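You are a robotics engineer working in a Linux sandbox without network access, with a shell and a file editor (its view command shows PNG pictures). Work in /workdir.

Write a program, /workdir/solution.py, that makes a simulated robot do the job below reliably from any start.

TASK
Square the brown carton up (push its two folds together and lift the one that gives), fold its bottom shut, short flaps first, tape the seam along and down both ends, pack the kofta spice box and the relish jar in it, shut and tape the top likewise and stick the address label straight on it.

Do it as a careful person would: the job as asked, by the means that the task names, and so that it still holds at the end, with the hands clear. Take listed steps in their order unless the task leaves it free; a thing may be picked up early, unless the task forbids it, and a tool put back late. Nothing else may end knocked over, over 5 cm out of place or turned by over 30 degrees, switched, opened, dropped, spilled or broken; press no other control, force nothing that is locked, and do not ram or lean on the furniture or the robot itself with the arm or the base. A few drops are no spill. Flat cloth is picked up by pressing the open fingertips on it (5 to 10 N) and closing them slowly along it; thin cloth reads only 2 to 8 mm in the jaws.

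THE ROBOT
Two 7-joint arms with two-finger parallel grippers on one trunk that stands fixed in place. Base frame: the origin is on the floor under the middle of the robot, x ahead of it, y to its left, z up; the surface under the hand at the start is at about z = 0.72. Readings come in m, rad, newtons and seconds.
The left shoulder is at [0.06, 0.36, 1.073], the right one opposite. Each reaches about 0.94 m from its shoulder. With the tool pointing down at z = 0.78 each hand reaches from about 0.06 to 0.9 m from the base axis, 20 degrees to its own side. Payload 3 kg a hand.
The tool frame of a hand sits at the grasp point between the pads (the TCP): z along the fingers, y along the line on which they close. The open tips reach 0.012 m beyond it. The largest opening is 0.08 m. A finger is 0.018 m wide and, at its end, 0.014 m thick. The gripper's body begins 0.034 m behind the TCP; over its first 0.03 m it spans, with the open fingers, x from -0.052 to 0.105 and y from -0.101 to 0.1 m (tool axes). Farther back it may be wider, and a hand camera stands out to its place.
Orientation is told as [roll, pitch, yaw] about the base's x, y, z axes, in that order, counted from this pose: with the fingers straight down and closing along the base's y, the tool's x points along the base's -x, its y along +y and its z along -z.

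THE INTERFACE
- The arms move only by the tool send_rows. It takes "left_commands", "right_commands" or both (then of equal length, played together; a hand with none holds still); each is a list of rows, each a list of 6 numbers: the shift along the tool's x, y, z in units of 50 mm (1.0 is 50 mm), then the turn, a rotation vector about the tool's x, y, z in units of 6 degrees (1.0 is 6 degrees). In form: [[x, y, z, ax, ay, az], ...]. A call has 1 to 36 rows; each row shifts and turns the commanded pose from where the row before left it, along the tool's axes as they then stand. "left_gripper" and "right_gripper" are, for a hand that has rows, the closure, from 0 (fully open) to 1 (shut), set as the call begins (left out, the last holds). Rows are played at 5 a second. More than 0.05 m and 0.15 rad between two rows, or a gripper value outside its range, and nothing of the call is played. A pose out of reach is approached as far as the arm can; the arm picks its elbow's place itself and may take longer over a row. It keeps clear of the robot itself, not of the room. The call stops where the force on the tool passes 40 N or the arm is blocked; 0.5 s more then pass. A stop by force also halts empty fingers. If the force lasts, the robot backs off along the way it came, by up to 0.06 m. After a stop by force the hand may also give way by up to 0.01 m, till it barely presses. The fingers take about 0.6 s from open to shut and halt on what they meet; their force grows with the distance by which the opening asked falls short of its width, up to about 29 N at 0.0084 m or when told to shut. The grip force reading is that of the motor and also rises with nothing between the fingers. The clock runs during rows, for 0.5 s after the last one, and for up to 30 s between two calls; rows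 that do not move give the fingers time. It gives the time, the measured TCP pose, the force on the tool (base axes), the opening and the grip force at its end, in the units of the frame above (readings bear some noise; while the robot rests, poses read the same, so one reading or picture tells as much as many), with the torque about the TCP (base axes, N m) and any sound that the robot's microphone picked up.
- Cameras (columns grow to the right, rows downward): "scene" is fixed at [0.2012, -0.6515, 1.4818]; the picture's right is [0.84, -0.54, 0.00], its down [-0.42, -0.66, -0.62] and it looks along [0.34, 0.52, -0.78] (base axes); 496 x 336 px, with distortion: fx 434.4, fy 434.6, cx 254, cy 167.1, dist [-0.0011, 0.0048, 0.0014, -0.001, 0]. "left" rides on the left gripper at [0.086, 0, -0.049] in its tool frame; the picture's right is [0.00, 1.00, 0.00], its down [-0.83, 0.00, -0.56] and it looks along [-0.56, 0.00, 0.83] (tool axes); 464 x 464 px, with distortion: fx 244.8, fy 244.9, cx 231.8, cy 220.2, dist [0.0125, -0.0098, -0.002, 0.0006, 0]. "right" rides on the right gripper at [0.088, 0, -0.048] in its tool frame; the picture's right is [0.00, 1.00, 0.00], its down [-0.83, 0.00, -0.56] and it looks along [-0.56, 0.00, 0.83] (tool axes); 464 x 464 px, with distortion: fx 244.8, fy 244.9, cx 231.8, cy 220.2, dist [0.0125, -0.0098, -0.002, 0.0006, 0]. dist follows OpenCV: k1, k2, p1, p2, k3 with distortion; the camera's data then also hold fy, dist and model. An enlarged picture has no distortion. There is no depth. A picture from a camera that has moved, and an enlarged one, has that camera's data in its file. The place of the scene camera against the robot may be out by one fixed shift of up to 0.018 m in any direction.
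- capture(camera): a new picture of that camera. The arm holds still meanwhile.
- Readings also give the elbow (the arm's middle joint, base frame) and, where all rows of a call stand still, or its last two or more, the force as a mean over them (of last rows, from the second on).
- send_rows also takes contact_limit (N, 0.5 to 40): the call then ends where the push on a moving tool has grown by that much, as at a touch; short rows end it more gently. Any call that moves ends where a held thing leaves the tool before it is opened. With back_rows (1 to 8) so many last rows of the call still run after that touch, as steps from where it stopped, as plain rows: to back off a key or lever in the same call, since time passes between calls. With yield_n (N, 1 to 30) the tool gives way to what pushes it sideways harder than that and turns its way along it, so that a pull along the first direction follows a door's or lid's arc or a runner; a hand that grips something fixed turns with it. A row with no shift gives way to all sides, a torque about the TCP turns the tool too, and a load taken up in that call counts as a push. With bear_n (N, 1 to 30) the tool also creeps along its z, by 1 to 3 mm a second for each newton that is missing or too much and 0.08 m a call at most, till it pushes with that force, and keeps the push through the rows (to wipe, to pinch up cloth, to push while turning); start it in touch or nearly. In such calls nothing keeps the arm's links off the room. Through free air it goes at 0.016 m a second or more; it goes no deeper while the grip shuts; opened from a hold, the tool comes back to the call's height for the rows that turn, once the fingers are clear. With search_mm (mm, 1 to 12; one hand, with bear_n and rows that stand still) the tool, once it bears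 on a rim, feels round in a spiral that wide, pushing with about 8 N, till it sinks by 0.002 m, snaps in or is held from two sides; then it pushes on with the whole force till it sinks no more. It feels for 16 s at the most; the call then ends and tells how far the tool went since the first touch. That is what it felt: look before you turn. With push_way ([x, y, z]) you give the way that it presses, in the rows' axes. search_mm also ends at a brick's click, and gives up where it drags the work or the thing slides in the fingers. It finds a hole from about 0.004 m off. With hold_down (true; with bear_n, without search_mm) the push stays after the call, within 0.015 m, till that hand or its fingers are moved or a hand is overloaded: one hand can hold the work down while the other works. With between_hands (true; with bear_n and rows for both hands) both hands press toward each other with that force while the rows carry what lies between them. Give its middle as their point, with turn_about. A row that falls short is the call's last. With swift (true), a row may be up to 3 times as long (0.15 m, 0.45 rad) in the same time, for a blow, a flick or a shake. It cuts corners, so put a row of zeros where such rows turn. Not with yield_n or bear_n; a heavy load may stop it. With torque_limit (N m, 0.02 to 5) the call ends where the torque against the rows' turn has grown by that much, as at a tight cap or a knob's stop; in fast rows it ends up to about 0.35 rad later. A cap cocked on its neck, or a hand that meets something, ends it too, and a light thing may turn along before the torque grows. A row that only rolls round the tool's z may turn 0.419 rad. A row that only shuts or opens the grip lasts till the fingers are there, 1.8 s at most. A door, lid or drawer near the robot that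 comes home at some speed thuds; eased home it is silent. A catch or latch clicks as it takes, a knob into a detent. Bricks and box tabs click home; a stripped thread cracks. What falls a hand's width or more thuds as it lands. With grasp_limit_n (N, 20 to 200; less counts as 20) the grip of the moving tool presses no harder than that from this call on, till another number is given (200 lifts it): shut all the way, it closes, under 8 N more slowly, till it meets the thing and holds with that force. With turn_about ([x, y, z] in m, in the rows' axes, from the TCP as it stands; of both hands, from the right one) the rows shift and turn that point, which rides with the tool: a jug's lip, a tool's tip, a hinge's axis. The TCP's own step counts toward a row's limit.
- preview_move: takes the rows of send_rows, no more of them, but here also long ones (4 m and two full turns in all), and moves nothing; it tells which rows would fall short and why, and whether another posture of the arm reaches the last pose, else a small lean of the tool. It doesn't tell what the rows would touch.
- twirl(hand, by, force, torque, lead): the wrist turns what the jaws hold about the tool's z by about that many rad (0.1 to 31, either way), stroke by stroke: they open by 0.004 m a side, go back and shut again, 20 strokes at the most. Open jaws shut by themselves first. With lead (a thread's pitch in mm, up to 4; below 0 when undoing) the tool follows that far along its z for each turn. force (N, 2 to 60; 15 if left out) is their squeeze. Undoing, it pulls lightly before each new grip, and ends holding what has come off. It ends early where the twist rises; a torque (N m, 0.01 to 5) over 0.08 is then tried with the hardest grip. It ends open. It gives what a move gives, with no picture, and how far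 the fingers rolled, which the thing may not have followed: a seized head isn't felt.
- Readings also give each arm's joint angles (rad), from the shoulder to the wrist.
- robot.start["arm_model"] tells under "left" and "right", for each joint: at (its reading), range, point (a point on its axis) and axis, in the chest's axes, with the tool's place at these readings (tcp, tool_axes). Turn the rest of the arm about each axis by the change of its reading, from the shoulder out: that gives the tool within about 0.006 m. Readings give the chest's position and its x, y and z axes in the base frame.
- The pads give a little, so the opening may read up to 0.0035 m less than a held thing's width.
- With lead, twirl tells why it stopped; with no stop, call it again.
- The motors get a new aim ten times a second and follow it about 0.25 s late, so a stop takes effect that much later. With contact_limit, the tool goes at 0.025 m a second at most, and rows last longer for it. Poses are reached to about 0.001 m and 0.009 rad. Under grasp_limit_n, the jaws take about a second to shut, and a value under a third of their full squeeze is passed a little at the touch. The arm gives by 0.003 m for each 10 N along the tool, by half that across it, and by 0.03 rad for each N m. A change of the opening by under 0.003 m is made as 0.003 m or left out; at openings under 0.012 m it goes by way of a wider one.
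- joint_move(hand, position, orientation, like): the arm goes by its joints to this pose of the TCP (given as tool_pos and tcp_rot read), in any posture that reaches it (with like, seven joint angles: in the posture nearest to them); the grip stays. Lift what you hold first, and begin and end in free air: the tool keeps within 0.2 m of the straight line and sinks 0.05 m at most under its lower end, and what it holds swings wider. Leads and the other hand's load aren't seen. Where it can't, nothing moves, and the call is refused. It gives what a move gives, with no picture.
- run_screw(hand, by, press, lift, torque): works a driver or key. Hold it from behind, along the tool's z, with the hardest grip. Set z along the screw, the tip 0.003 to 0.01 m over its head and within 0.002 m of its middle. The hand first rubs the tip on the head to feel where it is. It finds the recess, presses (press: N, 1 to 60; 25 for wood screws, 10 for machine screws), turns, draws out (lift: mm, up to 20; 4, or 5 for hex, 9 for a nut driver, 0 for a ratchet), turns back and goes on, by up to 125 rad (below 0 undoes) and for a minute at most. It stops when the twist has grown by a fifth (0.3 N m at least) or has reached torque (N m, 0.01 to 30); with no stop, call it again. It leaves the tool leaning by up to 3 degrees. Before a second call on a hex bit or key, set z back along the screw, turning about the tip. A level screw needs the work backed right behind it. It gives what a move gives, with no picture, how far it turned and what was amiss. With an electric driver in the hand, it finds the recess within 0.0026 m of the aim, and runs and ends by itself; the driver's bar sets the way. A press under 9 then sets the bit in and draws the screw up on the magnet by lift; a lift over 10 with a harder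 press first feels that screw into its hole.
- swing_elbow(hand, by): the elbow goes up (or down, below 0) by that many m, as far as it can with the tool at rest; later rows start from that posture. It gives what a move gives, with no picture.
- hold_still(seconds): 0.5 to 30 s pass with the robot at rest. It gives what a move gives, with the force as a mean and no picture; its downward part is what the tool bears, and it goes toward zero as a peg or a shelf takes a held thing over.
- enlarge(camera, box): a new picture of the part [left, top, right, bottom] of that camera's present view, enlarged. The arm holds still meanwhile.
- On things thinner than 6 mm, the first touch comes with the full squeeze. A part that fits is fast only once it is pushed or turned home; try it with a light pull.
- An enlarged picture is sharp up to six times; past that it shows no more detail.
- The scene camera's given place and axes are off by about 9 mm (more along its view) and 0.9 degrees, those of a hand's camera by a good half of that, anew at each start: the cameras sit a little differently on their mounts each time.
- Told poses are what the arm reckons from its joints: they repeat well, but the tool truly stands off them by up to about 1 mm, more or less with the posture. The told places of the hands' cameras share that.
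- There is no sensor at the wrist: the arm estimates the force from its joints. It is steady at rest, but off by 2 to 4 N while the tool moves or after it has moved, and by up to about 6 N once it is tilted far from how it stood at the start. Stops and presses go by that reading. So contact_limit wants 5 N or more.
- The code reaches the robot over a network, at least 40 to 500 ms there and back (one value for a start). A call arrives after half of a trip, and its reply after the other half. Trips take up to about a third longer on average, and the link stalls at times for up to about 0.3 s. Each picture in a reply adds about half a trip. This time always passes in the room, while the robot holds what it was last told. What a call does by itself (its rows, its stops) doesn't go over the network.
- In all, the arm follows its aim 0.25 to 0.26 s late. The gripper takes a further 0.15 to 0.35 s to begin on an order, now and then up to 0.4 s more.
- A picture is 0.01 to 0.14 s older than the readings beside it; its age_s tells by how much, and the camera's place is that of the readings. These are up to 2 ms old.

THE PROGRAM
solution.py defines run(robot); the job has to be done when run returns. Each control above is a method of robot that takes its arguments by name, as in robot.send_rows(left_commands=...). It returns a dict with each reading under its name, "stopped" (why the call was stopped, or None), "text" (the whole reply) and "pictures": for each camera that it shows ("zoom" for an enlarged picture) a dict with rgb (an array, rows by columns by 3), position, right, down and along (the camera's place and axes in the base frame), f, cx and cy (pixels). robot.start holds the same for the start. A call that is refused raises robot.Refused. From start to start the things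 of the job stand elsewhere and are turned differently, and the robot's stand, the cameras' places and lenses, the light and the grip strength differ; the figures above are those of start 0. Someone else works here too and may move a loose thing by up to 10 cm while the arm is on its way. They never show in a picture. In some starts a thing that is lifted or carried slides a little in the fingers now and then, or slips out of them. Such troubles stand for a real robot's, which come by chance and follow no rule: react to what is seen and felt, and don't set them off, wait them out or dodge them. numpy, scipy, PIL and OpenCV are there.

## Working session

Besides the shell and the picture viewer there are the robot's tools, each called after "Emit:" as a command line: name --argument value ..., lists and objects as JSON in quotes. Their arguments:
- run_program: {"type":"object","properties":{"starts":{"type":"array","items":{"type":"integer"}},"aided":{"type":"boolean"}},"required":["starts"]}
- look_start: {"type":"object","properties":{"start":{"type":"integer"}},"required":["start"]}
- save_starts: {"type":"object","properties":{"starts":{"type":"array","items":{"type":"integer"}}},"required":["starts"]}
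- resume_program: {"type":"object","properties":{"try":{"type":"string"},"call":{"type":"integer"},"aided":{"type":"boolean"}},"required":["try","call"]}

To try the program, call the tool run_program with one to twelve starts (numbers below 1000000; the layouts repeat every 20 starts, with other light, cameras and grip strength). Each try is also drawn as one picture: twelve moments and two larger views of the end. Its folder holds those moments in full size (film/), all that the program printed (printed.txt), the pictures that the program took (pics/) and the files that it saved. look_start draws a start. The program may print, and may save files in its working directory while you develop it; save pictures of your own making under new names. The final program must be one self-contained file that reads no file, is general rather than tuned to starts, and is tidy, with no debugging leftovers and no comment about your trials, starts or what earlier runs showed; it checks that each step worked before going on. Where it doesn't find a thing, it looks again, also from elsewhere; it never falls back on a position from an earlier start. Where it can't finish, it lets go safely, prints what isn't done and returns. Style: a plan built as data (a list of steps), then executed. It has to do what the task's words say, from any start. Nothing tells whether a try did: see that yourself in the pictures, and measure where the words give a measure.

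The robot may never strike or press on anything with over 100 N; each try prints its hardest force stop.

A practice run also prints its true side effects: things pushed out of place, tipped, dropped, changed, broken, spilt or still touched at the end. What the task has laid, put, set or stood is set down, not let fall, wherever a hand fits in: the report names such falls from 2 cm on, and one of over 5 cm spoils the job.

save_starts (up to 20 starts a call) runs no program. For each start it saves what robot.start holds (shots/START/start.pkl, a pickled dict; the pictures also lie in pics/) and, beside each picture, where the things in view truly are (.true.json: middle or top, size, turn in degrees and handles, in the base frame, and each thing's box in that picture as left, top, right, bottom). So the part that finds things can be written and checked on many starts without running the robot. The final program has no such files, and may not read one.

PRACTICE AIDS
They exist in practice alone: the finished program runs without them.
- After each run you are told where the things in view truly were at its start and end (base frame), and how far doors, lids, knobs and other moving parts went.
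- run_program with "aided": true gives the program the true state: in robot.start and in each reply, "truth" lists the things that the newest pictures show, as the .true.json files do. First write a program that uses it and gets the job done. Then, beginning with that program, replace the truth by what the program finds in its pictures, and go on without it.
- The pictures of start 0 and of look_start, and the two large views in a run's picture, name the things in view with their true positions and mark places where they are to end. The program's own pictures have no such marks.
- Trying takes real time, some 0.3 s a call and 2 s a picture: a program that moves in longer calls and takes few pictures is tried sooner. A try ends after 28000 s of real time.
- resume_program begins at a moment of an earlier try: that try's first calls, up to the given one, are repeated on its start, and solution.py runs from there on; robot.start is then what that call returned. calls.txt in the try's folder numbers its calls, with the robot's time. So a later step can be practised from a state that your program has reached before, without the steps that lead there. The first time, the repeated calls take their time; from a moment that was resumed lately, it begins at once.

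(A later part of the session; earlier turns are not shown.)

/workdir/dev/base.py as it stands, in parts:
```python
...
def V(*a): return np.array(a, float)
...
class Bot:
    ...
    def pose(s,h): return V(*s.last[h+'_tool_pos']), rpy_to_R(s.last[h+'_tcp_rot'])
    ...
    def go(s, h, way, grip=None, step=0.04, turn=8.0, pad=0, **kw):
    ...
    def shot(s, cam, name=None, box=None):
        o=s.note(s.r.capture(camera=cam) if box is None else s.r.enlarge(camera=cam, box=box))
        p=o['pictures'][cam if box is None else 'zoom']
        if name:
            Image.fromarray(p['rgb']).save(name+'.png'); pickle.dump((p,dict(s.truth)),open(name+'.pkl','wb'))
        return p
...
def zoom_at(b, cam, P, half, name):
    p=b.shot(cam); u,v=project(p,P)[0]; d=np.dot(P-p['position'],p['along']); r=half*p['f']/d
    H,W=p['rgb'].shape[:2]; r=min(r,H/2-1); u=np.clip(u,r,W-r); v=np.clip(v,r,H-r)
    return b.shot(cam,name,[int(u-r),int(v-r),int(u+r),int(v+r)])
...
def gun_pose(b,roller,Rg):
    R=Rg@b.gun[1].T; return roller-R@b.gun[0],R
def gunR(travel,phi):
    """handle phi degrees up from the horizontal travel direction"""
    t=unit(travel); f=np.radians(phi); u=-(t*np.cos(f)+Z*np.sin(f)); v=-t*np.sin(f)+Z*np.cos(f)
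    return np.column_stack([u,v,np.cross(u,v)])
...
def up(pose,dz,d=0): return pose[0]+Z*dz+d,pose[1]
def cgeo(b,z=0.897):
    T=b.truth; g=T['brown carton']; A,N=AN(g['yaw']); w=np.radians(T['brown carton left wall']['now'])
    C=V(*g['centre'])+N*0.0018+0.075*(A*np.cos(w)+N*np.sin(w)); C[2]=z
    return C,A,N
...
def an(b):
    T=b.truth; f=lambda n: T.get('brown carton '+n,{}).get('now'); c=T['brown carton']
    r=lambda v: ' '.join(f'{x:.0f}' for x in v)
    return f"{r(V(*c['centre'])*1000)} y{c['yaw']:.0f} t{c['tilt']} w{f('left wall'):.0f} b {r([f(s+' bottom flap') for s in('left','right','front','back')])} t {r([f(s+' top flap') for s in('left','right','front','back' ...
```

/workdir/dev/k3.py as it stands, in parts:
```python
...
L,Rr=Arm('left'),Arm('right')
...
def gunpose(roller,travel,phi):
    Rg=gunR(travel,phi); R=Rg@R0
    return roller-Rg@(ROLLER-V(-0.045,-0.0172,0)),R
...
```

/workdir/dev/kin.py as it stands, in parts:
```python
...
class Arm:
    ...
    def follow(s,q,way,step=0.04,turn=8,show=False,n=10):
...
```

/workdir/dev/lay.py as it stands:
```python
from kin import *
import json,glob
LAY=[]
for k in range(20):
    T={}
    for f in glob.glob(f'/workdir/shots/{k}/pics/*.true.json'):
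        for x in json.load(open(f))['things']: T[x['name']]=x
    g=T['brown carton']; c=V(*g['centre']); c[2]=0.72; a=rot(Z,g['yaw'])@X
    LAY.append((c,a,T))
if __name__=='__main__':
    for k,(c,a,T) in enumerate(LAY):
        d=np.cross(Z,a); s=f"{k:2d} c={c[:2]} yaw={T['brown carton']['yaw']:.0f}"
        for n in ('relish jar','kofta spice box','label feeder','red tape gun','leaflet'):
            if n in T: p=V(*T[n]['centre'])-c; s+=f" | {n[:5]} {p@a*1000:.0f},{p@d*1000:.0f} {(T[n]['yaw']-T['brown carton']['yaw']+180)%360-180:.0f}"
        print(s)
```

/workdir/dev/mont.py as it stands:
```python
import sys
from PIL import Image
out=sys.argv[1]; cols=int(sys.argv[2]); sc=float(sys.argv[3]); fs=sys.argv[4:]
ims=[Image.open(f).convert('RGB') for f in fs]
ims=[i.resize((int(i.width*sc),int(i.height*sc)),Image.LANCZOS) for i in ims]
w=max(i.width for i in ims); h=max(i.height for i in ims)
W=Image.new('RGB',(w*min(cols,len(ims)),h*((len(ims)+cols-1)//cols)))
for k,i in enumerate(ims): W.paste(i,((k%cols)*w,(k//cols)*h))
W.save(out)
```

```bash
cd /workdir/dev; tail -3 ../runs/043_start21/calls.txt; cat kin.py; cat k5.py; sed -n 1,60p k3.py
```

```text
116 201.6 s send_rows
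117 203.9 s send_rows
118 206.3 s send_rows
from base import *
import pickle
_s=pickle.load(open('/workdir/shots/1/start.pkl','rb'))
class Arm:
    def __init__(s,h,start=_s):
        m=start['arm_model'][h]; s.at=V(*m['at']); s.lo,s.hi=np.array(m['range']).T
        s.P=np.array(m['point']); s.A=np.array([unit(a) for a in m['axis']]); s.t=V(*m['tcp']); s.R=np.array(m['tool_axes'])
        s.C=V(*start['chest position']); s.q0=V(*start[h+'_joint angles'])
        s.R=s.R.T if np.abs(s.R.T-rpy_to_R(start[h+'_tcp_rot'])).sum()<np.abs(s.R-rpy_to_R(start[h+'_tcp_rot'])).sum() else s.R
    def fk(s,q):
        R=np.eye(3); t=s.C.copy(); pts=[]; ax=[]
        Rs=Rot.from_rotvec(s.A*(q-s.at)[:,None]).as_matrix()
        for i in range(7):
            pts.append(R@s.P[i]+t); ax.append(R@s.A[i])
            t=t+R@(s.P[i]-Rs[i]@s.P[i]); R=R@Rs[i]
        return R@s.t+t,R@s.R,np.array(pts),np.array(ax)
    def ik(s,q,p,R,n=30,null=0.05):
        q=q.copy()
        for it in range(n):
            pc,Rc,pts,ax=s.fk(q)
            e=np.r_[p-pc,0.3*Rot.from_matrix(R@Rc.T).as_rotvec()]
            J=np.vstack([np.cross(ax,pc-pts).T,0.3*ax.T])
            m=np.minimum(q-s.lo,s.hi-q); w=np.clip(m/0.3,0.02,1)
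            Jw=J*w; dq=w*(Jw.T@np.linalg.solve(Jw@Jw.T+1e-4*np.eye(6),e))
            if it<n-6:
                g=1/np.maximum(q-s.lo,0.05)**2-1/np.maximum(s.hi-q,0.05)**2
                v=np.linalg.svd(J)[2][-1]; dq+=v*np.clip(null*(v@g),-0.02,0.02)
            dq*=min(1,0.2/max(np.abs(dq).max(),1e-9))
            q=np.clip(q+dq,s.lo,s.hi)
        pc,Rc,pts,ax=s.fk(q)
        return q,np.linalg.norm(p-pc),np.degrees(np.linalg.norm(Rot.from_matrix(R@Rc.T).as_rotvec()))
    def follow(s,q,way,step=0.04,turn=8,show=False,n=10):
        p,R=s.fk(q)[:2]; worst=(9,None); err=0
        for k,(p1,R1) in enumerate(way):
            rv=Rot.from_matrix(R.T@R1).as_rotvec(); m=max(1,int(np.ceil(max(np.linalg.norm(p1-p)/step,np.degrees(np.linalg.norm(rv))/turn))))
            for i in range(1,m+1):
                q,e1,e2=s.ik(q,p+(p1-p)*i/m,R@Rot.from_rotvec(rv*i/m).as_matrix(),n)
                mg=np.minimum(q-s.lo,s.hi-q); err=max(err,e1+e2*0.002)
                if mg.min()<worst[0]: worst=(round(mg.min(),2),int(mg.argmin())+1,k)
            p,R=p1,R1
            if show: pts=s.fk(q)[2]; print(k,q.round(2),'err',round(e1,4),round(e2,1),'elbow',pts[3].round(2),'wrist',pts[4].round(2))
        return q,worst,round(err,4)
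if __name__=='__main__':
    L,Rr=Arm('left'),Arm('right')
    print(L.fk(V(-0.583, 1.08, 1.372, 1.625, -0.024, 1.218, -0.62))[:3]); print(Rr.fk(V(-0.372, 0.49, 0.105, 1.552, 0.552, 1.946, -1.534))[:3])
    c=V(0.554,-0.316,0.7985); a=-Y; Rc=np.column_stack([a,np.cross(Z,a),Z]); dn=(-0.012,0.04); U=(-1,1); al=43
    for arm,sd in ((L,-1),(Rr,1)):
        print(arm.follow(arm.q0,[squeeze_pose(c+Z*z,Rc,sd,dn,U,al,-0.02) for z in (0.12,0.1,0.05,0)]+[squeeze_pose(V(0.55,-0.2,0.89),rot(a,-t)@Rc,sd,dn,U,al,0) for t in (0,30,60,90)],show=True))
from k3 import *
def clear2(ql,qr):
    c=clear(ql,qr)
    for (A1,q1),(A2,q2) in (((L,ql),(Rr,qr)),((Rr,qr),(L,ql))):
        e=A1.fk(q1)[2][3]
        c=min(c,min(segd(e,e,b[0],b[1])-b[2]-0.11 for b in caps(A2,q2)))
    return c
def run2(wl,wr):
    ql,w1,e1=L.follow(L.q0,wl,step=0.08,turn=15,n=8); qr,w2,e2=Rr.follow(Rr.q0,wr,step=0.08,turn=15,n=8)
    f=lambda w,e:f"{w[0]:.2f}j{w[1]}"+('!' if e>0.004 else ' ')
    return f"{f(w1,e1)}{f(w2,e2)}c{clear2(ql,qr):.2f}"
if __name__=='__main__':
  for psi in (-35,-50,-65,-90):
    A,N=AN(psi)
    for x,y in ((0.5,-0.18),(0.58,-0.15),(0.58,-0.25)):
        s=f"{psi} {x} {y}: "
        for zt in (0.822,0.897):
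            C=V(x,y,zt)
            s+=' S '+run2(yawpath(*inward(C-A*0.11,-A,0,0.05,55),psi)+[inward(C-A*0.11,-A,115,0.03,55)],yawpath(*inward(C+A*0.11,A,0,0.05,55),180+psi)+[inward(C+A*0.11,A,115,0.03,55)])
            s+=' L '+run2(yawpath(*inward(C+N*0.075,N,0,0.06,20),psi-90)+[inward(C+N*0.075,N,90,0.04,25)],yawpath(*inward(C-N*0.075,-N,0,0.06,20),psi+90)+[inward(C-N*0.075,-N,90,0.04,25)])
        print(s,flush=True)
from lay import *
import sys
L,Rr=Arm('left'),Arm('right')
def segd(p,q,r,s):
    t=np.linspace(0,1,9)[:,None]; A=p+(q-p)*t; B=r+(s-r)*t
    return np.linalg.norm(A[:,None]-B[None],axis=2).min()
def caps(arm,q):
    p,R,pts,ax=arm.fk(q); z=R[:,2]
    return [(pts[1],pts[3],0.065),(pts[3],pts[5],0.058),(pts[5],p-z*0.24,0.055),(p-z*0.26,p-z*0.13,0.048)]
def clear(ql,qr): return min(segd(a[0],a[1],b[0],b[1])-a[2]-b[2] for a in caps(L,ql) for b in caps(Rr,qr))
def gunpose(roller,travel,phi):
    Rg=gunR(travel,phi); R=Rg@R0
    return roller-Rg@(ROLLER-V(-0.045,-0.0172,0)),R
def run2(wl,wr):
    ql,w1,e1=L.follow(L.q0,wl,step=0.08,turn=15,n=8); qr,w2,e2=Rr.follow(Rr.q0,wr,step=0.08,turn=15,n=8)
    f=lambda w,e:f"{w[0]:.2f}j{w[1]}"+('!' if e>0.004 else ' ')
    return f"{f(w1,e1)}{f(w2,e2)}c{clear(ql,qr):.2f}"
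def yawpath(p,R,y):
    return [(p+Z*0.1,down(y/2)),(p+Z*0.08,down(y)),(p,R)]
if __name__=='__main__':
  for psi in (0,-20,-35,-50):
    A=rot(Z,psi)@X; N=np.cross(Z,A)
    for x,y in ((0.47,-0.15),(0.47,-0.25),(0.58,-0.15),(0.58,-0.25)):
        s=f"{psi} {x} {y}: "
        for zt in (0.822,0.897):
            C=V(x,y,zt)
            s+=' S '+run2(yawpath(*inward(C-A*0.11,-A,0,0.06,15),psi)+[inward(C-A*0.11,-A,110,0.035,15)],yawpath(*inward(C+A*0.11,A,0,0.06,15),180+psi)+[inward(C+A*0.11,A,110,0.035,15)])
            if zt<0.85:
                s+=' L '+run2(yawpath(*inward(C+N*0.075,N,-60,0.075,20),psi-90)+[inward(C+N*0.075,N,90,0.04,25)],yawpath(*inward(C-N*0.075,-N,-60,0.075,20),psi+90)+[inward(C-N*0.075,-N,90,0.04,25)])
            w=[gunpose(C+Z*0.1,-A,70),gunpose(C+A*0.13+Z*0.05,-A,125),gunpose(C+A*0.13-Z*0.05,-A,125),gunpose(C+A*0.13+Z*0.012,-A,110),gunpose(C+Z*0.012,-A,80),gunpose(C-A*0.13+Z*0.012,-A,50),gunpose(C-A*0.13-Z*0.05,-A,40)]
            q,w2,e2=Rr.follow(Rr.q0,w,step=0.08,turn=15,n=8); s+=f" T {w2[0]:.2f}j{w2[1]}@{w2[2]}"+('!' if e2>0.004 else ' ')+'|'
        print(s,flush=True)
```

```bash
cd /workdir/dev; cat >> base.py <<'E'
def g2(b,tag=''):
    p,R=b.pose('right'); ro=p+R@b.gun[0]
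    print(tag,'ro',(ro*1000).round(1),an(b),'T',V(*b.last['right_torque']).round(2),[l for l in b.last['text'].split('\n') if 'sound' in l or 'heard' in l])
E
cat > e27.py <<'E'
def run(robot):
    b=Bot(robot); b.shot('scene'); b.shot('left')
    b.gun=(V(-0.188,-0.0328,-0.0065),np.diag([-1.,1,-1]))
    C,A,N=cgeo(b); print(C,an(b))
    p,R=b.cmd['left']; b.go('left',(p-Z*0.006,R),step=0.003,pad=2); print(an(b))
    G=lambda a,z,phi: gun_pose(b,C+A*a+Z*z,gunR(-A,phi))
    w=G(0.17,0.06,110)
    b.go('right',[up(w,0,-N*0.2),w],pad=1); b.shot('left','c0'); g2(b,'pre')
    wall=0.1135+0.0123
    b.go('right',[G(0.16,-0.045,110),G(wall+0.008,-0.045,110)],step=0.02,pad=2); g2(b,'near')
    for a in (0.004,0,-0.003,-0.005):
        b.go('right',G(wall+a,-0.045,110),step=0.003,pad=2); g2(b,a)
    b.shot('scene','c1')
    for z in (-0.03,-0.015,-0.003):
        b.go('right',G(wall-0.005,z,110),step=0.005,pad=2); g2(b,z)
    b.shot('scene','c2')
    for t in (30,60,90):
        r=0.0123-0.005; t=np.radians(t)
        b.go('right',G(0.1135+r*np.cos(t),0.002+r*np.sin(t),110),step=0.004,pad=2); g2(b,t)
    for a in (0.095,0.075,0.055):
        b.go('right',G(a,0.002+0.0073,110),step=0.006,pad=2); g2(b,a)
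    zoom_at(b,'scene',C+A*0.08,0.12,'c3'); b.shot('left','c4'); b.shot('right','c5')
    print(b.truth.keys())
E
cat base.py e27.py > ../solution.py
```

```text
(no output)
```

Emit:
resume_program --try "043_start21" --call 118 --aided true

```text
start 21: the program crashed; ended at 207 s after 2 calls; force stops 0; side effects: kit carton back bottom is still touched; kit carton front bottom is still touched; kit tape gun is still touched; kit tape gun does not stay where it was left; picture: runs/044_start21/film.png
truly, at the start (base frame, m): brown carton middle [0.55, -0.175, 0.722], turned -90.0 degrees; kofta spice box middle [0.508, 0.16, 0.74], turned 68.0 degrees; brown carton inside top [0.505, -0.175, 0.798], turned -90.0 degrees; relish jar middle [0.414, 0.169, 0.752], turned 52.0 degrees; address label middle [0.645, 0.08, 0.795], turned -90.0 degrees; brown carton back bottom flap middle [0.461, -0.325, 0.731], turned to 0.0 degrees (shut 90.0, open 0.0); brown carton back wall middle [0.55, -0.325, 0.731], turned to 178.0 degrees (shut 90.0, open 0.0); label feeder middle [0.671, 0.08, 0.757], turned -90.0 degrees; brown carton front bottom flap middle [0.461, -0.175, 0.722], turned to 0.0 degrees (shut 90.0, open 0.0); brown carton left bottom flap middle [0.465, -0.14, 0.728], turned to 0.0 degrees (shut 90.0, open 0.0); brown carton left wall middle [0.55, -0.14, 0.728], turned to 2.0 degrees (shut 90.0, open 0.0); brown carton back top flap middle [0.639, -0.325, 0.731], turned to 0.0 degrees (shut 90.0, open 0.0); brown carton front top flap middle [0.639, -0.175, 0.722], turned to 0.0 degrees (shut 90.0, open 0.0); brown carton left top flap middle [0.635, -0.14, 0.728], turned to 0.0 degrees (shut 90.0, open 0.0); red tape gun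 middle [0.514, -0.606, 0.749], turned 10.0 degrees
truly, at the end (base frame, m): brown carton middle [0.575, -0.23, 0.846], turned 0.0 degrees; brown carton inside top [0.575, -0.153, 0.891], turned 0.0 degrees; address label middle [0.645, 0.08, 0.795], turned -90.0 degrees; brown carton left bottom flap middle [0.504, -0.154, 0.894], turned to 89.5 degrees (shut 90.0, open 0.0); brown carton left wall middle [0.466, -0.152, 0.846], turned to 87.4 degrees (shut 90.0, open 0.0); red tape gun middle [0.515, -0.607, 0.996], turned 10.0 degrees; brown carton front bottom flap middle [0.575, -0.192, 0.902], turned to 82.4 degrees (shut 90.0, open 0.0); brown carton back bottom flap middle [0.582, -0.114, 0.901], turned to 83.5 degrees (shut 90.0, open 0.0); brown carton back wall middle [0.582, -0.076, 0.846], turned to 92.6 degrees (shut 90.0, open 0.0); brown carton left top flap middle [0.466, -0.152, 0.761], turned to 0.0 degrees (shut 90.0, open 0.0); brown carton right bottom flap middle [0.652, -0.152, 0.894], turned to 89.5 degrees (shut 90.0, open 0.0); brown carton front top flap middle [0.575, -0.229, 0.758], turned to 1.1 degrees (shut 90.0, open 0.0); brown carton right wall middle [0.69, -0.153, 0.846], turned to 87.4 degrees (shut 90.0, open 0.0); brown carton right top flap middle [0.69, -0.153, 0.762], turned to -0.0 degrees (shut 90.0, open 0.0); label feeder middle [0.671, 0.08, 0.757], turned -90.0 degrees; leaflet middle [0.899, -0.25, 0.853], turned -90.0 degrees
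truly, parts that move: brown carton back bottom flap turns from 90 (shut) to 0 (open) degrees: 0 at the start, -0.5 to 87.8 on the way, 83.5 at the end; brown carton back wall turns from 90 (shut) to 0 (open) degrees: 178 at the start, 92.5 to 178 on the way, 92.6 at the end; brown carton front bottom flap turns from 90 (shut) to 0 (open) degrees: 0 at the start, 0 to 90 on the way, 82.4 at the end; brown carton left bottom flap turns from 90 (shut) to 0 (open) degrees: 0 at the start, 0 to 89.7 on the way, 89.5 at the end; brown carton left wall turns from 90 (shut) to 0 (open) degrees: 2 at the start, 2 to 87.5 on the way, 87.4 at the end; brown carton back top flap turns from 90 (shut) to 0 (open) degrees: 0 at the start, -1.3 to 2 on the way, 1.2 at the end; brown carton front top flap turns from 90 (shut) to 0 (open) degrees: 0 at the start, 0 to 4.3 on the way, 1.1 at the end; brown carton left top flap turns from 90 (shut) to 0 (open) degrees: 0 at the start, 0 to 0 on the way, 0 at the end
Traceback (most recent call last):
  File "solution.py", line 217, in run
    C,A,N=cgeo(b); print(C,an(b))
                           ~~^^^
  File "solution.py", line 210, in an
    return f"{r(V(*c['centre'])*1000)} y{c['yaw']:.0f} t{c['tilt']} w{f('left wall'):.0f} b {r([f(s+' bottom flap') for s in('left','right','front','back')])} t {r([f(s+' top flap') for s in('left','right','front','back')])} FL {r(b.force('left'))} FR {r(b.force('right'))}"
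                                                                                                                                                                  ~^^^^^^^^^^^^^^^^^^^^^^^^^^^^^^^^^^^^^^^^^^^^^^^^^^^^^^^^^^^^
  File "solution.py", line 209, in <lambda>
    r=lambda v: ' '.join(f'{x:.0f}' for x in v)
                ~~~~~~~~^^^^^^^^^^^^^^^^^^^^^^^
  File "solution.py", line 209, in <genexpr>
    r=lambda v: ' '.join(f'{x:.0f}' for x in v)
                           ^^^^^^^
TypeError: unsupported format string passed to NoneType.__format__
```

```bash
cd /workdir/dev; sed -i "s/r=lambda v: ' '.join(f'{x:.0f}' for x in v)/r=lambda v: ' '.join('?' if x is None else f'{x:.0f}' for x in v)/" base.py; cat base.py e27.py > ../solution.py
```

```text
(no output)
```

Emit:
resume_program --try "043_start21" --call 118 --aided true

```text
start 21: the program ran to its end; ended at 212 s after 4 calls; force stops 0; side effects: kit carton back bottom is still touched; kit carton front bottom is still touched; kit tape gun is still touched; picture: runs/045_start21/film.png
truly, at the start (base frame, m): brown carton middle [0.55, -0.175, 0.722], turned -90.0 degrees; kofta spice box middle [0.508, 0.16, 0.74], turned 68.0 degrees; brown carton inside top [0.505, -0.175, 0.798], turned -90.0 degrees; relish jar middle [0.414, 0.169, 0.752], turned 52.0 degrees; address label middle [0.645, 0.08, 0.795], turned -90.0 degrees; brown carton back bottom flap middle [0.461, -0.325, 0.731], turned to 0.0 degrees (shut 90.0, open 0.0); brown carton back wall middle [0.55, -0.325, 0.731], turned to 178.0 degrees (shut 90.0, open 0.0); label feeder middle [0.671, 0.08, 0.757], turned -90.0 degrees; brown carton front bottom flap middle [0.461, -0.175, 0.722],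 turned to 0.0 degrees (shut 90.0, open 0.0); brown carton left bottom flap middle [0.465, -0.14, 0.728], turned to 0.0 degrees (shut 90.0, open 0.0); brown carton left wall middle [0.55, -0.14, 0.728], turned to 2.0 degrees (shut 90.0, open 0.0); brown carton back top flap middle [0.639, -0.325, 0.731], turned to 0.0 degrees (shut 90.0, open 0.0); brown carton front top flap middle [0.639, -0.175, 0.722], turned to 0.0 degrees (shut 90.0, open 0.0); brown carton left top flap middle [0.635, -0.14, 0.728], turned to 0.0 degrees (shut 90.0, open 0.0); red tape gun middle [0.514, -0.606, 0.749], turned 10.0 degrees
truly, at the end (base frame, m): brown carton middle [0.575, -0.23, 0.846], turned 0.0 degrees; kofta spice box middle [0.508, 0.16, 0.74], turned 68.0 degrees; brown carton inside top [0.575, -0.153, 0.891], turned 0.0 degrees; relish jar middle [0.414, 0.169, 0.752], turned 52.0 degrees; address label middle [0.645, 0.08, 0.795], turned -90.0 degrees; brown carton left bottom flap middle [0.504, -0.154, 0.893], turned to 89.7 degrees (shut 90.0, open 0.0); brown carton left wall middle [0.466, -0.152, 0.846], turned to 87.4 degrees (shut 90.0, open 0.0); red tape gun middle [0.731, -0.464, 1.033], turned -37.0 degrees; brown carton front bottom flap middle [0.575, -0.191, 0.897], turned to 89.5 degrees (shut 90.0, open 0.0); brown carton back bottom flap middle [0.582, -0.114, 0.897], turned to 90.0 degrees (shut 90.0, open 0.0); brown carton back wall middle [0.582, -0.076, 0.846], turned to 92.6 degrees (shut 90.0, open 0.0); brown carton left top flap middle [0.466, -0.152, 0.761], turned to 0.0 degrees (shut 90.0, open 0.0); brown carton right bottom flap middle [0.652, -0.151, 0.893], turned to 89.7 degrees (shut 90.0, open 0.0); brown carton front top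 flap middle [0.575, -0.229, 0.758], turned to 1.0 degrees (shut 90.0, open 0.0); brown carton right wall middle [0.69, -0.153, 0.846], turned to 87.4 degrees (shut 90.0, open 0.0); label feeder middle [0.671, 0.08, 0.757], turned -90.0 degrees
truly, parts that move: brown carton back bottom flap turns from 90 (shut) to 0 (open) degrees: 0 at the start, 0 to 90 on the way, 90 at the end; brown carton back wall turns from 90 (shut) to 0 (open) degrees: 178 at the start, 92.6 to 178 on the way, 92.6 at the end; brown carton front bottom flap turns from 90 (shut) to 0 (open) degrees: 0 at the start, 0 to 89.5 on the way, 89.5 at the end; brown carton left bottom flap turns from 90 (shut) to 0 (open) degrees: 0 at the start, 0 to 89.7 on the way, 89.7 at the end; brown carton left wall turns from 90 (shut) to 0 (open) degrees: 2 at the start, 2 to 87.4 on the way, 87.4 at the end; brown carton back top flap turns from 90 (shut) to 0 (open) degrees: 0 at the start, 0 to 0 on the way, 0 at the end; brown carton front top flap turns from 90 (shut) to 0 (open) degrees: 0 at the start, 0 to 1 on the way, 1 at the end; brown carton left top flap turns from 90 (shut) to 0 (open) degrees: 0 at the start, 0 to 0 on the way, 0 at the end
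[ 0.5784 -0.1533  0.897 ] 575 -230 846 y0 t90 w87 b 90 90 82 84 t 0 ? ? ? FL -4 -1 10 FR -1 0 -5
575 -230 846 y0 t90 w87 b 90 90 88 89 t 0 ? ? ? FL -2 -1 12 FR -1 -0 -6
  NOTE right hand out of reach, approached as far as the arm can: row 12 (row 12: the arm is stretched; short by 0.026 m and 0.122 rad)
```

```bash
cd /workdir/dev; sed -i 's/,110)/,95)/g; s/w=G(0.17,0.06,95)/w=G(0.15,0.04,95)/; s/up(w,0,-N\*0.2)/up(w,0,-N*0.1-A*0.04)/; s/G(0.16,-0.045/G(0.145,-0.045/; s/b.shot(.left.)$/b.shot("left"); b.shot("right")/' e27.py; sed -i 's/p-Z\*0.006/p-Z*0.007/' e27.py; cat base.py e27.py > ../solution.py; python3 - <<'E'
from k3 import *
q=V(-0.363, -0.056, -0.218, 2.349, -0.023, 0.855, -0.74)
C=V(0.578,-0.153,0.897); A=X;N=Y
G=lambda a,z,phi: gunpose(C+A*a+Z*z,-A,phi)
print(Rr.follow(q,[up(G(0.15,0.04,95),0,-N*0.1-A*0.04),G(0.15,0.04,95),G(0.145,-0.045,95),G(0.12,0.01,95),G(0.05,0.01,95),G(-0.1,0.01,40),G(-0.126,-0.05,30),G(-0.126,-0.05,60)],show=True))
E
```

```text
0 [-0.29  0.57  0.17  1.55  1.41  1.65  1.11] err 0.0 0.0 elbow [ 0.29 -0.42  1.29] wrist [ 0.66 -0.46  1.17]
1 [-0.18  0.69  0.26  1.39  1.44  1.48  1.17] err 0.0 0.0 elbow [ 0.32 -0.39  1.27] wrist [ 0.7  -0.36  1.16]
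2 [-0.19  0.79  0.27  1.42  1.42  1.46  1.05] err 0.0 0.0 elbow [ 0.34 -0.39  1.24] wrist [ 0.7  -0.36  1.09]
3 [-0.22  0.63  0.29  1.55  1.44  1.46  1.07] err 0.0 0.0 elbow [ 0.31 -0.39  1.28] wrist [ 0.67 -0.36  1.14]
4 [-0.27  0.43  0.32  1.86  1.48  1.47  0.96] err 0.0 0.0 elbow [ 0.26 -0.39  1.33] wrist [ 0.61 -0.36  1.15]
5 [-0.21 -0.37  0.21  2.91  1.6   1.64 -0.28] err 0.0 0.0 elbow [ 0.03 -0.34  1.4 ] wrist [ 0.31 -0.36  1.12]
6 [-0.1  -0.15  0.1   3.    1.58  1.59 -0.76] err 0.0 0.0 elbow [ 0.09 -0.35  1.4 ] wrist [ 0.28 -0.36  1.05]
7 [-0.05 -0.17  0.05  2.81  1.57  1.58 -0.02] err 0.0 0.0 elbow [ 0.09 -0.36  1.4 ] wrist [ 0.35 -0.36  1.1 ]
(array([-0.0527, -0.1709,  0.0523,  2.8092,  1.5741,  1.5789, -0.0204]), (np.float64(0.03), 4, 6), np.float64(0.0))
```

Emit:
resume_program --try "043_start21" --call 118 --aided true

```text
start 21: the program ran to its end; ended at 242 s after 26 calls; force stops 0; side effects: kit carton back bottom is still touched; kit carton front bottom is still touched; kit tape gun is still touched; picture: runs/046_start21/film.png
truly, at the start (base frame, m): brown carton middle [0.55, -0.175, 0.722], turned -90.0 degrees; kofta spice box middle [0.508, 0.16, 0.74], turned 68.0 degrees; brown carton inside top [0.505, -0.175, 0.798], turned -90.0 degrees; relish jar middle [0.414, 0.169, 0.752], turned 52.0 degrees; address label middle [0.645, 0.08, 0.795], turned -90.0 degrees; brown carton back bottom flap middle [0.461, -0.325, 0.731], turned to 0.0 degrees (shut 90.0, open 0.0); brown carton back wall middle [0.55, -0.325, 0.731], turned to 178.0 degrees (shut 90.0, open 0.0); label feeder middle [0.671, 0.08, 0.757], turned -90.0 degrees; brown carton front bottom flap middle [0.461, -0.175, 0.722], turned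 to 0.0 degrees (shut 90.0, open 0.0); brown carton left bottom flap middle [0.465, -0.14, 0.728], turned to 0.0 degrees (shut 90.0, open 0.0); brown carton left wall middle [0.55, -0.14, 0.728], turned to 2.0 degrees (shut 90.0, open 0.0); brown carton back top flap middle [0.639, -0.325, 0.731], turned to 0.0 degrees (shut 90.0, open 0.0); brown carton front top flap middle [0.639, -0.175, 0.722], turned to 0.0 degrees (shut 90.0, open 0.0); brown carton left top flap middle [0.635, -0.14, 0.728], turned to 0.0 degrees (shut 90.0, open 0.0); red tape gun middle [0.514, -0.606, 0.749], turned 10.0 degrees
truly, at the end (base frame, m): brown carton middle [0.575, -0.229, 0.846], turned 0.0 degrees; brown carton inside top [0.575, -0.153, 0.891], turned 0.0 degrees; relish jar middle [0.414, 0.169, 0.752], turned 52.0 degrees; address label middle [0.645, 0.08, 0.795], turned -90.0 degrees; brown carton left bottom flap middle [0.504, -0.154, 0.893], turned to 90.0 degrees (shut 90.0, open 0.0); brown carton left wall middle [0.466, -0.152, 0.846], turned to 87.4 degrees (shut 90.0, open 0.0); red tape gun middle [0.698, -0.139, 1.046], turned 104.0 degrees; brown carton front bottom flap middle [0.575, -0.191, 0.897], turned to 89.9 degrees (shut 90.0, open 0.0); brown carton back bottom flap middle [0.581, -0.114, 0.897], turned to 90.3 degrees (shut 90.0, open 0.0); brown carton back wall middle [0.581, -0.076, 0.846], turned to 92.6 degrees (shut 90.0, open 0.0); brown carton left top flap middle [0.466, -0.152, 0.761], turned to 0.0 degrees (shut 90.0, open 0.0); brown carton right bottom flap middle [0.652, -0.151, 0.893], turned to 90.0 degrees (shut 90.0, open 0.0); brown carton front top flap middle [0.575, -0.229, 0.758], turned to 0.9 degrees (shut 90.0, open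 0.0); brown carton right wall middle [0.69, -0.153, 0.846], turned to 87.4 degrees (shut 90.0, open 0.0); label feeder middle [0.671, 0.08, 0.757], turned -90.0 degrees; leaflet middle [0.899, -0.25, 0.853], turned -90.0 degrees
truly, parts that move: brown carton back bottom flap turns from 90 (shut) to 0 (open) degrees: 0 at the start, 0 to 90.3 on the way, 90.3 at the end; brown carton back wall turns from 90 (shut) to 0 (open) degrees: 178 at the start, 92.6 to 178 on the way, 92.6 at the end; brown carton front bottom flap turns from 90 (shut) to 0 (open) degrees: 0 at the start, 0 to 89.9 on the way, 89.9 at the end; brown carton left bottom flap turns from 90 (shut) to 0 (open) degrees: 0 at the start, 0 to 90 on the way, 90 at the end; brown carton left wall turns from 90 (shut) to 0 (open) degrees: 2 at the start, 2 to 87.4 on the way, 87.4 at the end; brown carton back top flap turns from 90 (shut) to 0 (open) degrees: 0 at the start, 0 to 0 on the way, 0 at the end; brown carton front top flap turns from 90 (shut) to 0 (open) degrees: 0 at the start, 0 to 1.1 on the way, 0.9 at the end; brown carton left top flap turns from 90 (shut) to 0 (open) degrees: 0 at the start, 0 to 0 on the way, 0 at the end
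 90 82 84 t 0 -0 1 ? FL -4 -1 10 FR -1 0 -5
575 -230 846 y0 t90 w87 b 90 90 89 90 t 0 -0 1 ? FL -1 -1 13 FR -1 -0 -6
pre ro [ 731.5 -153.5  940.2] 575 -229 846 y0 t90 w87 b 90 90 90 90 t 0 -0 1 ? FL -2 -1 13 FR -4 1 -5 T [ 0.2  -0.21 -0.66] []
near ro [ 714.7 -152.9  854.7] 575 -230 846 y0 t90 w87 b 90 90 90 90 t 0 -0 1 ? FL -2 -0 12 FR -3 2 -2 T [ 0.11 -0.28 -0.51] []
0.004 ro [ 710.6 -153.1  855.2] 575 -230 846 y0 t90 w87 b 90 90 90 90 t 0 -0 1 ? FL -2 0 12 FR -1 1 -5 T [ 0.18 -0.15 -0.41] []
0 ro [ 706.7 -153.2  855. ] 575 -230 846 y0 t90 w87 b 90 90 90 90 t 0 -0 1 ? FL -2 -0 12 FR -0 -0 -4 T [ 0.08 -0.12 -0.38] []
-0.003 ro [ 706.  -153.5  854.2] 575 -230 846 y0 t90 w87 b 90 90 90 90 t 0 -0 1 ? FL -2 0 13 FR 2 -0 -4 T [ 0.14 -0.67 -0.44] []
-0.005 ro [ 704.8 -153.3  854.2] 575 -229 846 y0 t90 w87 b 90 90 90 90 t 0 -0 1 ? FL -2 0 12 FR 2 -0 -3 T [ 0.07 -0.66 -0.57] []
-0.03 ro [ 704.8 -153.7  869.5] 575 -229 846 y0 t90 w87 b 90 90 90 90 t 0 -0 1 ? FL -2 0 12 FR 2 1 -5 T [ 0.3  -0.78 -0.55] []
-0.015 ro [ 704.3 -153.8  884.5] 575 -229 846 y0 t90 w87 b 90 90 90 90 t 0 -0 1 ? FL -2 0 13 FR 1 1 -6 T [ 0.31 -0.81 -0.7 ] []
-0.003 ro [ 704.  -154.2  896.2] 575 -229 846 y0 t90 w87 b 90 90 90 90 t 0 -0 1 ? FL -2 0 13 FR 1 -1 -6 T [ 0.31 -0.71 -0.5 ] []
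0.5235987755982988 ro [ 699.4 -154.3  905.7] 575 -229 846 y0 t90 w87 b 90 90 90 90 t 0 -0 1 ? FL -2 0 12 FR -1 1 -6 T [ 0.32 -0.15 -0.32] []
1.0471975511965976 ro [ 697.4 -153.6  908.4] 575 -229 846 y0 t90 w87 b 90 90 90 90 t 0 -0 1 ? FL -2 0 12 FR -1 1 -6 T [ 0.43 -0.2  -0.37] []
1.5707963267948966 ro [ 696.3 -153.5  908.9] 575 -229 846 y0 t90 w87 b 90 90 90 90 t 0 -0 1 ? FL -2 0 12 FR 1 0 -2 T [ 0.2  -0.41 -0.5 ] []
0.095 ro [ 678.5 -151.4  911.6] 575 -229 846 y0 t90 w87 b 90 90 90 90 t 0 -0 1 ? FL -2 0 12 FR 3 1 2 T [ 0.72 -0.54 -0.41] []
0.075 ro [ 656.7 -152.1  911.8] 575 -229 846 y0 t90 w87 b 90 90 90 90 t 0 -0 1 ? FL -2 -0 12 FR 3 1 4 T [ 0.4  -0.37 -0.29] []
0.055 ro [ 637.1 -152.1  911.8] 575 -229 846 y0 t90 w87 b 90 90 90 90 t 0 -0 1 ? FL -2 -0 12 FR 2 0 4 T [ 0.28 -0.47 -0.21] []
dict_keys(['brown carton', 'brown carton inside', 'address label', 'brown carton left bottom flap', 'brown carton left wall', 'red tape gun', 'brown carton front bottom flap', 'brown carton back bottom flap', 'brown carton back wall', 'brown carton left top flap', 'brown carton right bottom flap', 'brown carton right wall', 'label feeder', 'leaflet', 'brown carton front top flap', 'brown carton right top flap', 'relish jar'])
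```

```bash
cd /workdir; r=runs/046_start21; python3 dev/mont.py m0.png 3 1 $r/c0.png $r/c1.png $r/c2.png $r/c3.png $r/c4.png $r/c5.png; tail -3 $r/calls.txt
```

```text
142 240.7 s enlarge
143 241.2 s capture
144 241.8 s capture
```

View /workdir/m0.png

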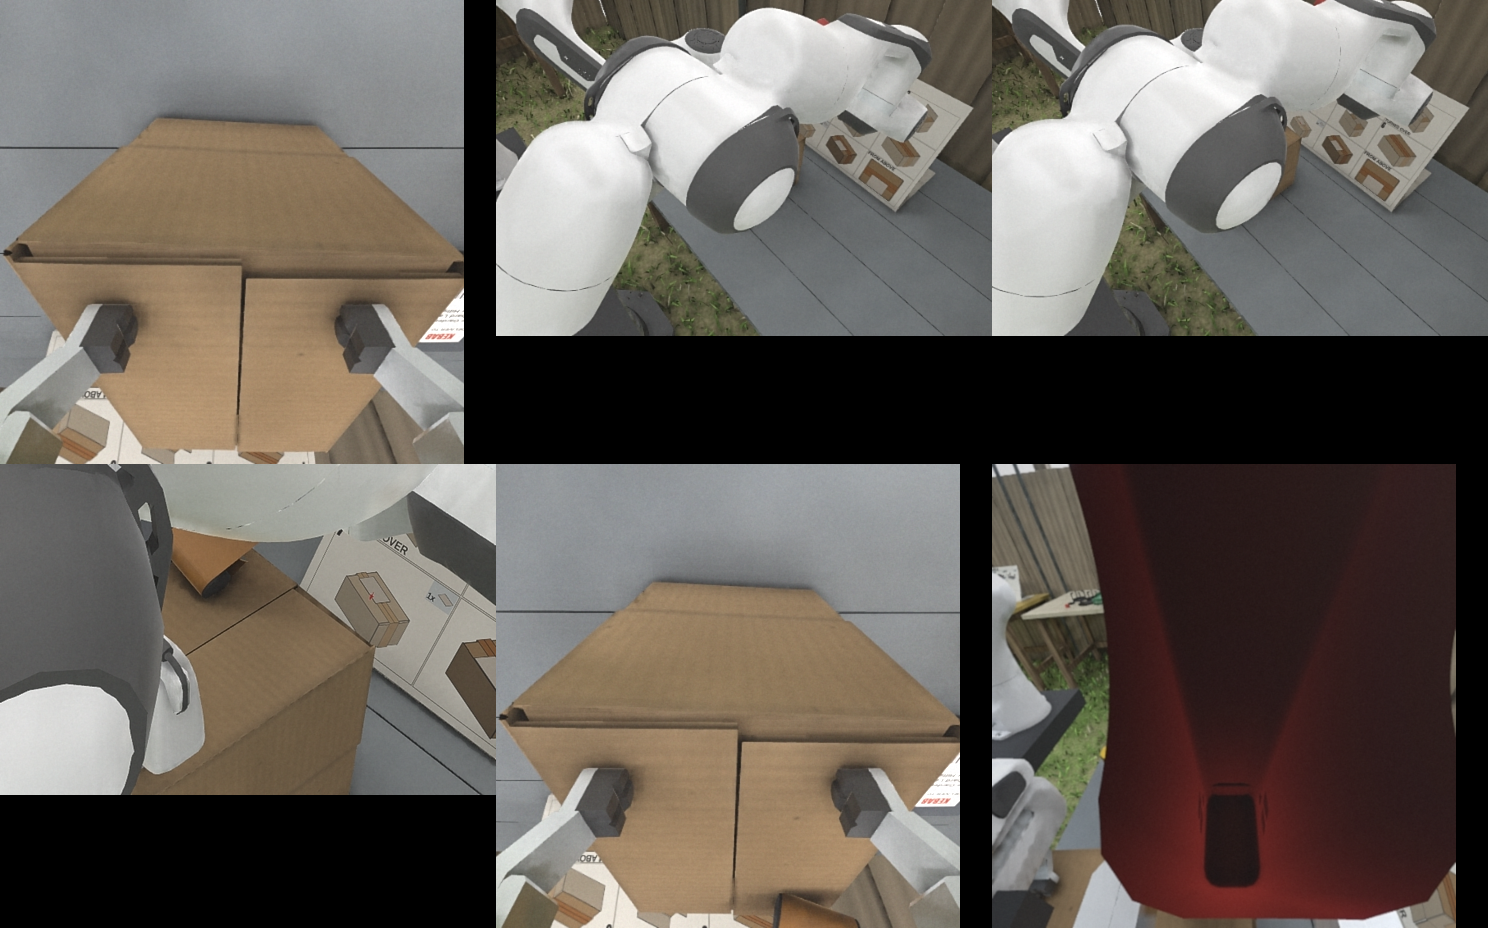

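```bash
cd /workdir; r=runs/046_start21; ls $r/pics $r/film; grep -l "gs(b" runs/*/solution.py | head -30 | tr '\n' ' '; grep -h " dc " runs/*/printed.txt | cut -c1-220 | head -40
```

```text
runs/046_start21/film:
00_204s.png
01_207s.png
02_207s.png
03_219s.png
04_219s.png
05_223s.png
06_223s.png
07_229s.png
08_229s.png
09_240s.png
10_240s.png
11_242s.png

runs/046_start21/pics:
158_scene.json
158_scene.png
159_left.json
159_left.png
160_right.json
160_right.png
163_left.json
163_left.png
170_scene.json
170_scene.png
174_scene.json
174_scene.png
181_scene.json
181_scene.png
182_zoom.json
182_zoom.png
183_left.json
183_left.png
184_right.json
184_right.png
runs/010_start1/solution.py runs/011_start1/solution.py runs/012_start1/solution.py runs/013_start1/solution.py runs/014_start6/solution.py runs/015_start1/solution.py runs/016_start1/solution.py runs/017_start1/solution.py runs/018_start1/solution.py runs/019_start1/solution.py runs/020_start1/solution.py runs/021_start1/solution.py runs/022_start1/solution.py runs/023_start1/solution.py runs/024_start1/solution.py runs/025_start1/solution.py runs/026_start21/solution.py runs/026_start41/solution.py runs/027_start1/solution.py runs/028_start1/solution.py runs/029_start21/solution.py runs/030_start21/solution.py runs/031_start21/solution.py runs/032_start21/solution.py runs/033_start21/solution.py runs/034_start21/solution.py runs/035_start21/solution.py runs/036_start21/solution.py runs/037_start21/solution.py runs/038_start21/solution.py grip roller [ 0.6618 -0.6309  0.749 ] F [-0.8  0.2  0.8] T [-0.06 -0.39  0.08] w 0.0221 dc [0. 0. 0.] 10.0 0 []
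lifted roller [ 0.6615 -0.6312  0.7991] F [-0.3 -1.  -4.3] T [-0.08  0.14  0.11] w 0.0221 dc [-0.001  0.     0.   ] 10.0 0 []
lifted roller [ 0.6624 -0.6309  0.9986] F [-0.9 -0.8 -2.8] T [0.03 0.04 0.04] w 0.0221 dc [-0.     0.001 -0.   ] 10.0 0 []
over roller [ 0.6228 -0.3351  0.8257] F [-1.7  0.5 -1.2] T [-0.6   0.26  0.04] w 0.0218 dc [ 0.001 -0.001 -0.   ] 3.0 91 []
near roller [ 0.6215 -0.3346  0.7547] F [-1.2  0.6  0.9] T [-0.88  0.2  -0.02] w 0.0218 dc [ 0.    -0.    -0.001] 3.0 91 []
down 0.0 roller [ 0.6215 -0.3344  0.7454] F [-0.3  1.6  2.4] T [-0.91  0.24  0.13] w 0.0218 dc [-0.    -0.    -0.001] 3.0 91 []
down 0.002 roller [ 0.622  -0.3349  0.744 ] F [-0.8  1.7  2.8] T [-0.82  0.15  0.06] w 0.0218 dc [ 0.001  0.    -0.   ] 3.0 91 []
down 0.004 roller [ 0.6219 -0.3346  0.7432] F [-1.1  0.6  8.3] T [-0.8   0.15  0.1 ] w 0.0218 dc [-0.     0.001 -0.   ] 3.0 91 []
drawn 0.01 roller [ 0.6139 -0.3341  0.7432] F [1.4 1.5 7.2] T [-0.55 -0.04  0.18] w 0.0218 dc [-0.    -0.    -0.001] 3.0 91 []
drawn 0.03 roller [ 0.5934 -0.3334  0.7432] F [0.2 0.6 7.5] T [-0.61  0.07  0.11] w 0.0218 dc [-0.  0. -0.] 4.0 91 []
drawn 0.06 roller [ 0.5639 -0.334   0.7435] F [0.6 0.3 6.3] T [-0.5  -0.04  0.07] w 0.0218 dc [-0.    -0.    -0.001] 4.0 91 []
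drawn 0.1 roller [ 0.5243 -0.3338  0.7434] F [0.1 1.1 7.3] T [-0.51  0.04  0.09] w 0.0218 dc [-0.    -0.    -0.001] 4.0 91 []
up roller [ 0.4923 -0.3349  0.7753] F [ 0.3  0.6 -1.4] T [-0.47  0.28  0.17] w 0.0218 dc [-0.  0. -0.] 3.0 91 []
u0 down roller [ 0.5708 -0.1388  0.7407] F [0.1 0.3 9.4] T [-0.79 -0.65  0.22] w 0.0221 dc [-0.001  0.     0.   ] 1.0 91 []
drawn 0.030 roller [ 0.5405 -0.1394  0.7402] F [0.4 0.4 9.7] T [-0.77 -0.62  0.08] w 0.0223 dc [-0.001  0.001 -0.   ] 1.0 91 []
drawn 0.100 roller [ 0.4707 -0.1399  0.7395] F [1.  1.3 7.5] T [-0.64 -0.41  0.1 ] w 0.0223 dc [-0.001  0.001 -0.001] 1.0 91 []
up roller [ 0.4449 -0.1403  0.77  ] F [-0.9  0.8 -0.6] T [-0.61  0.36 -0.15] w 0.0218 dc [-0.001 -0.    -0.   ] 1.0 91 []
u0 down roller [ 0.5631 -0.1362  0.7413] F [ 0.6  2.3 26. ] T [-0.83  0.55 -0.13] w 0.0221 dc [-0.    -0.     0.001] 156.0 90 []
drawn 0.070 roller [ 0.4899 -0.1374  0.7361] F [ 2.2  2.3 16. ] T [-0.69  0.7   0.18] w 0.0235 dc [-0.    -0.005  0.002] -165.0 88 []
up roller [ 0.4712 -0.1392  0.7698] F [-1.7  1.5 -0.7] T [-0.55  0.09 -0.04] w 0.0218 dc [-0.001  0.     0.002] -87.0 88 []
u1 down roller [ 0.5573 -0.1385  0.7397] F [1.2 0.5 8.8] T [-0.87  0.73  0.07] w 0.0223 dc [-0.    -0.001  0.002] -176.0 88 []
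drawn 0.070 roller [ 0.4892 -0.1389  0.7383] F [3.2 1.3 8.7] T [-0.93  0.64  0.26] w 0.0225 dc [-0.001 -0.002  0.002] -176.0 88 []
up roller [ 0.4713 -0.1385  0.7702] F [ 0.2  0.8 -0.7] T [-0.54  0.02  0.14] w 0.0218 dc [-0.001  0.     0.002] -176.0 88 []
u2 down roller [ 0.5047 -0.1371  0.741 ] F [-1.7  0.3 23. ] T [-0.86 -0.2   0.09] w 0.0221 dc [-0.001 -0.     0.002] -5.0 88 []
drawn -0.070 roller [ 0.575  -0.1362  0.7411] F [-4.3  0.6 21.5] T [-0.79 -0.17 -0.06] w 0.0221 dc [-0.001  0.     0.002] -5.0 88 []
up roller [ 0.5501 -0.1382  0.77  ] F [-1.2  0.4 -1.2] T [-0.44  0.24  0.11] w 0.0221 dc [-0.001  0.     0.002] -6.0 88 []
u3 down roller [ 0.7143 -0.1364  0.7316] F [-2.4  0.  13. ] T [-0.82 -0.23  0.06] w 0.0221 dc [-0.001  0.     0.002] -3.0 89 []
drawn 0.050 roller [ 0.6665 -0.1366  0.7309] F [ 0.9 -0.1  9.3] T [-0.61 -0.54  0.1 ] w 0.0221 dc [-0.001  0.001  0.002] -3.0 89 []
up roller [ 0.6396 -0.1382  0.7626] F [-1.1  1.7 -1.6] T [-0.43  0.28  0.08] w 0.0218 dc [-0.001  0.     0.002] -4.0 88 []
u4 down roller [ 0.6038 -0.1377  0.7397] F [-1.   1.6  7.9] T [-0.95 -0.7   0.22] w 0.0221 dc [-0.001  0.001  0.002] -2.0 89 []
drawn 0.050 roller [ 0.5529 -0.1386  0.7384] F [1.  0.5 5.3] T [-0.7  -0.48  0.2 ] w 0.0223 dc [-0.001  0.002  0.002] -2.0 89 []
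up roller [ 0.5308 -0.1389  0.7699] F [-0.5  1.7 -1. ] T [-0.53  0.35  0.08] w 0.0218 dc [-0.001  0.     0.002] -2.0 89 []
```

View /workdir/runs/046_start21/film.png

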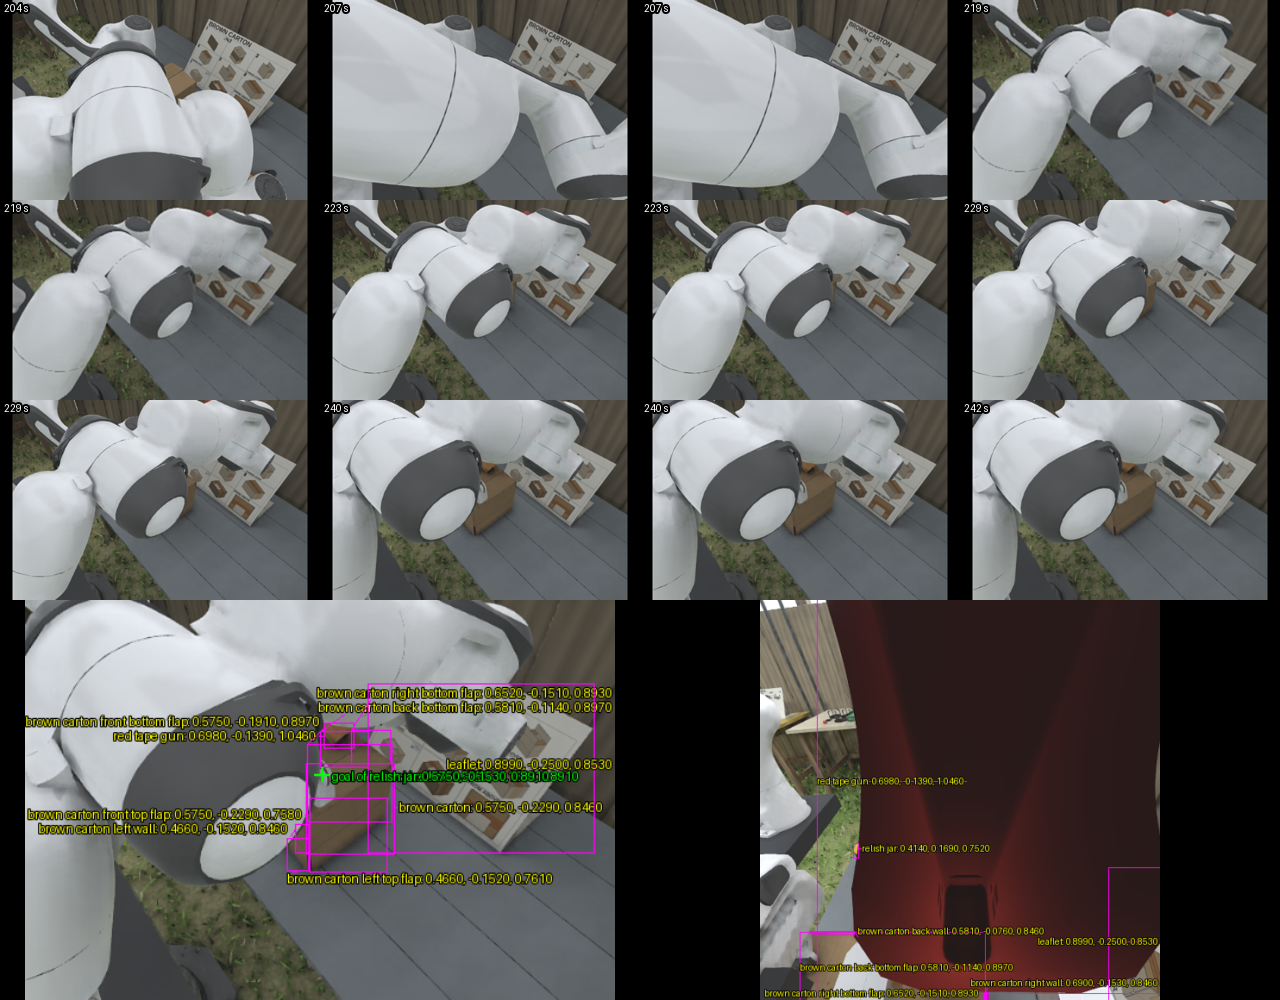

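```bash
cd /workdir; r=runs/046_start21; grep -h gripped runs/*/printed.txt; ls runs/010_start1 runs/010_start1/pics; python3 dev/mont.py m0.png 3 1 $r/pics/160_right.png $r/pics/184_right.png $(ls runs/010_start1/pics/*right.png | tail -1)
```

```text
gripped 0.0221 24.8
gripped c=[0.514, -0.248, 0.846] y0.0 t90 w75.6 bot lrfb [0.0, -0.0, 0.2, -0.2] top [0.0, -0.0, 0.8, 0.0] FL [ 0.1  1.1 -0.8] FR [-0.6 -0.5  0.2]
gripped 0.0221 22.7
runs/010_start1:
film
film.png
pics
printed.txt
solution.py

runs/010_start1/pics:
000_left.json
000_left.png
000_right.json
000_right.png
000_scene.json
000_scene.png
```

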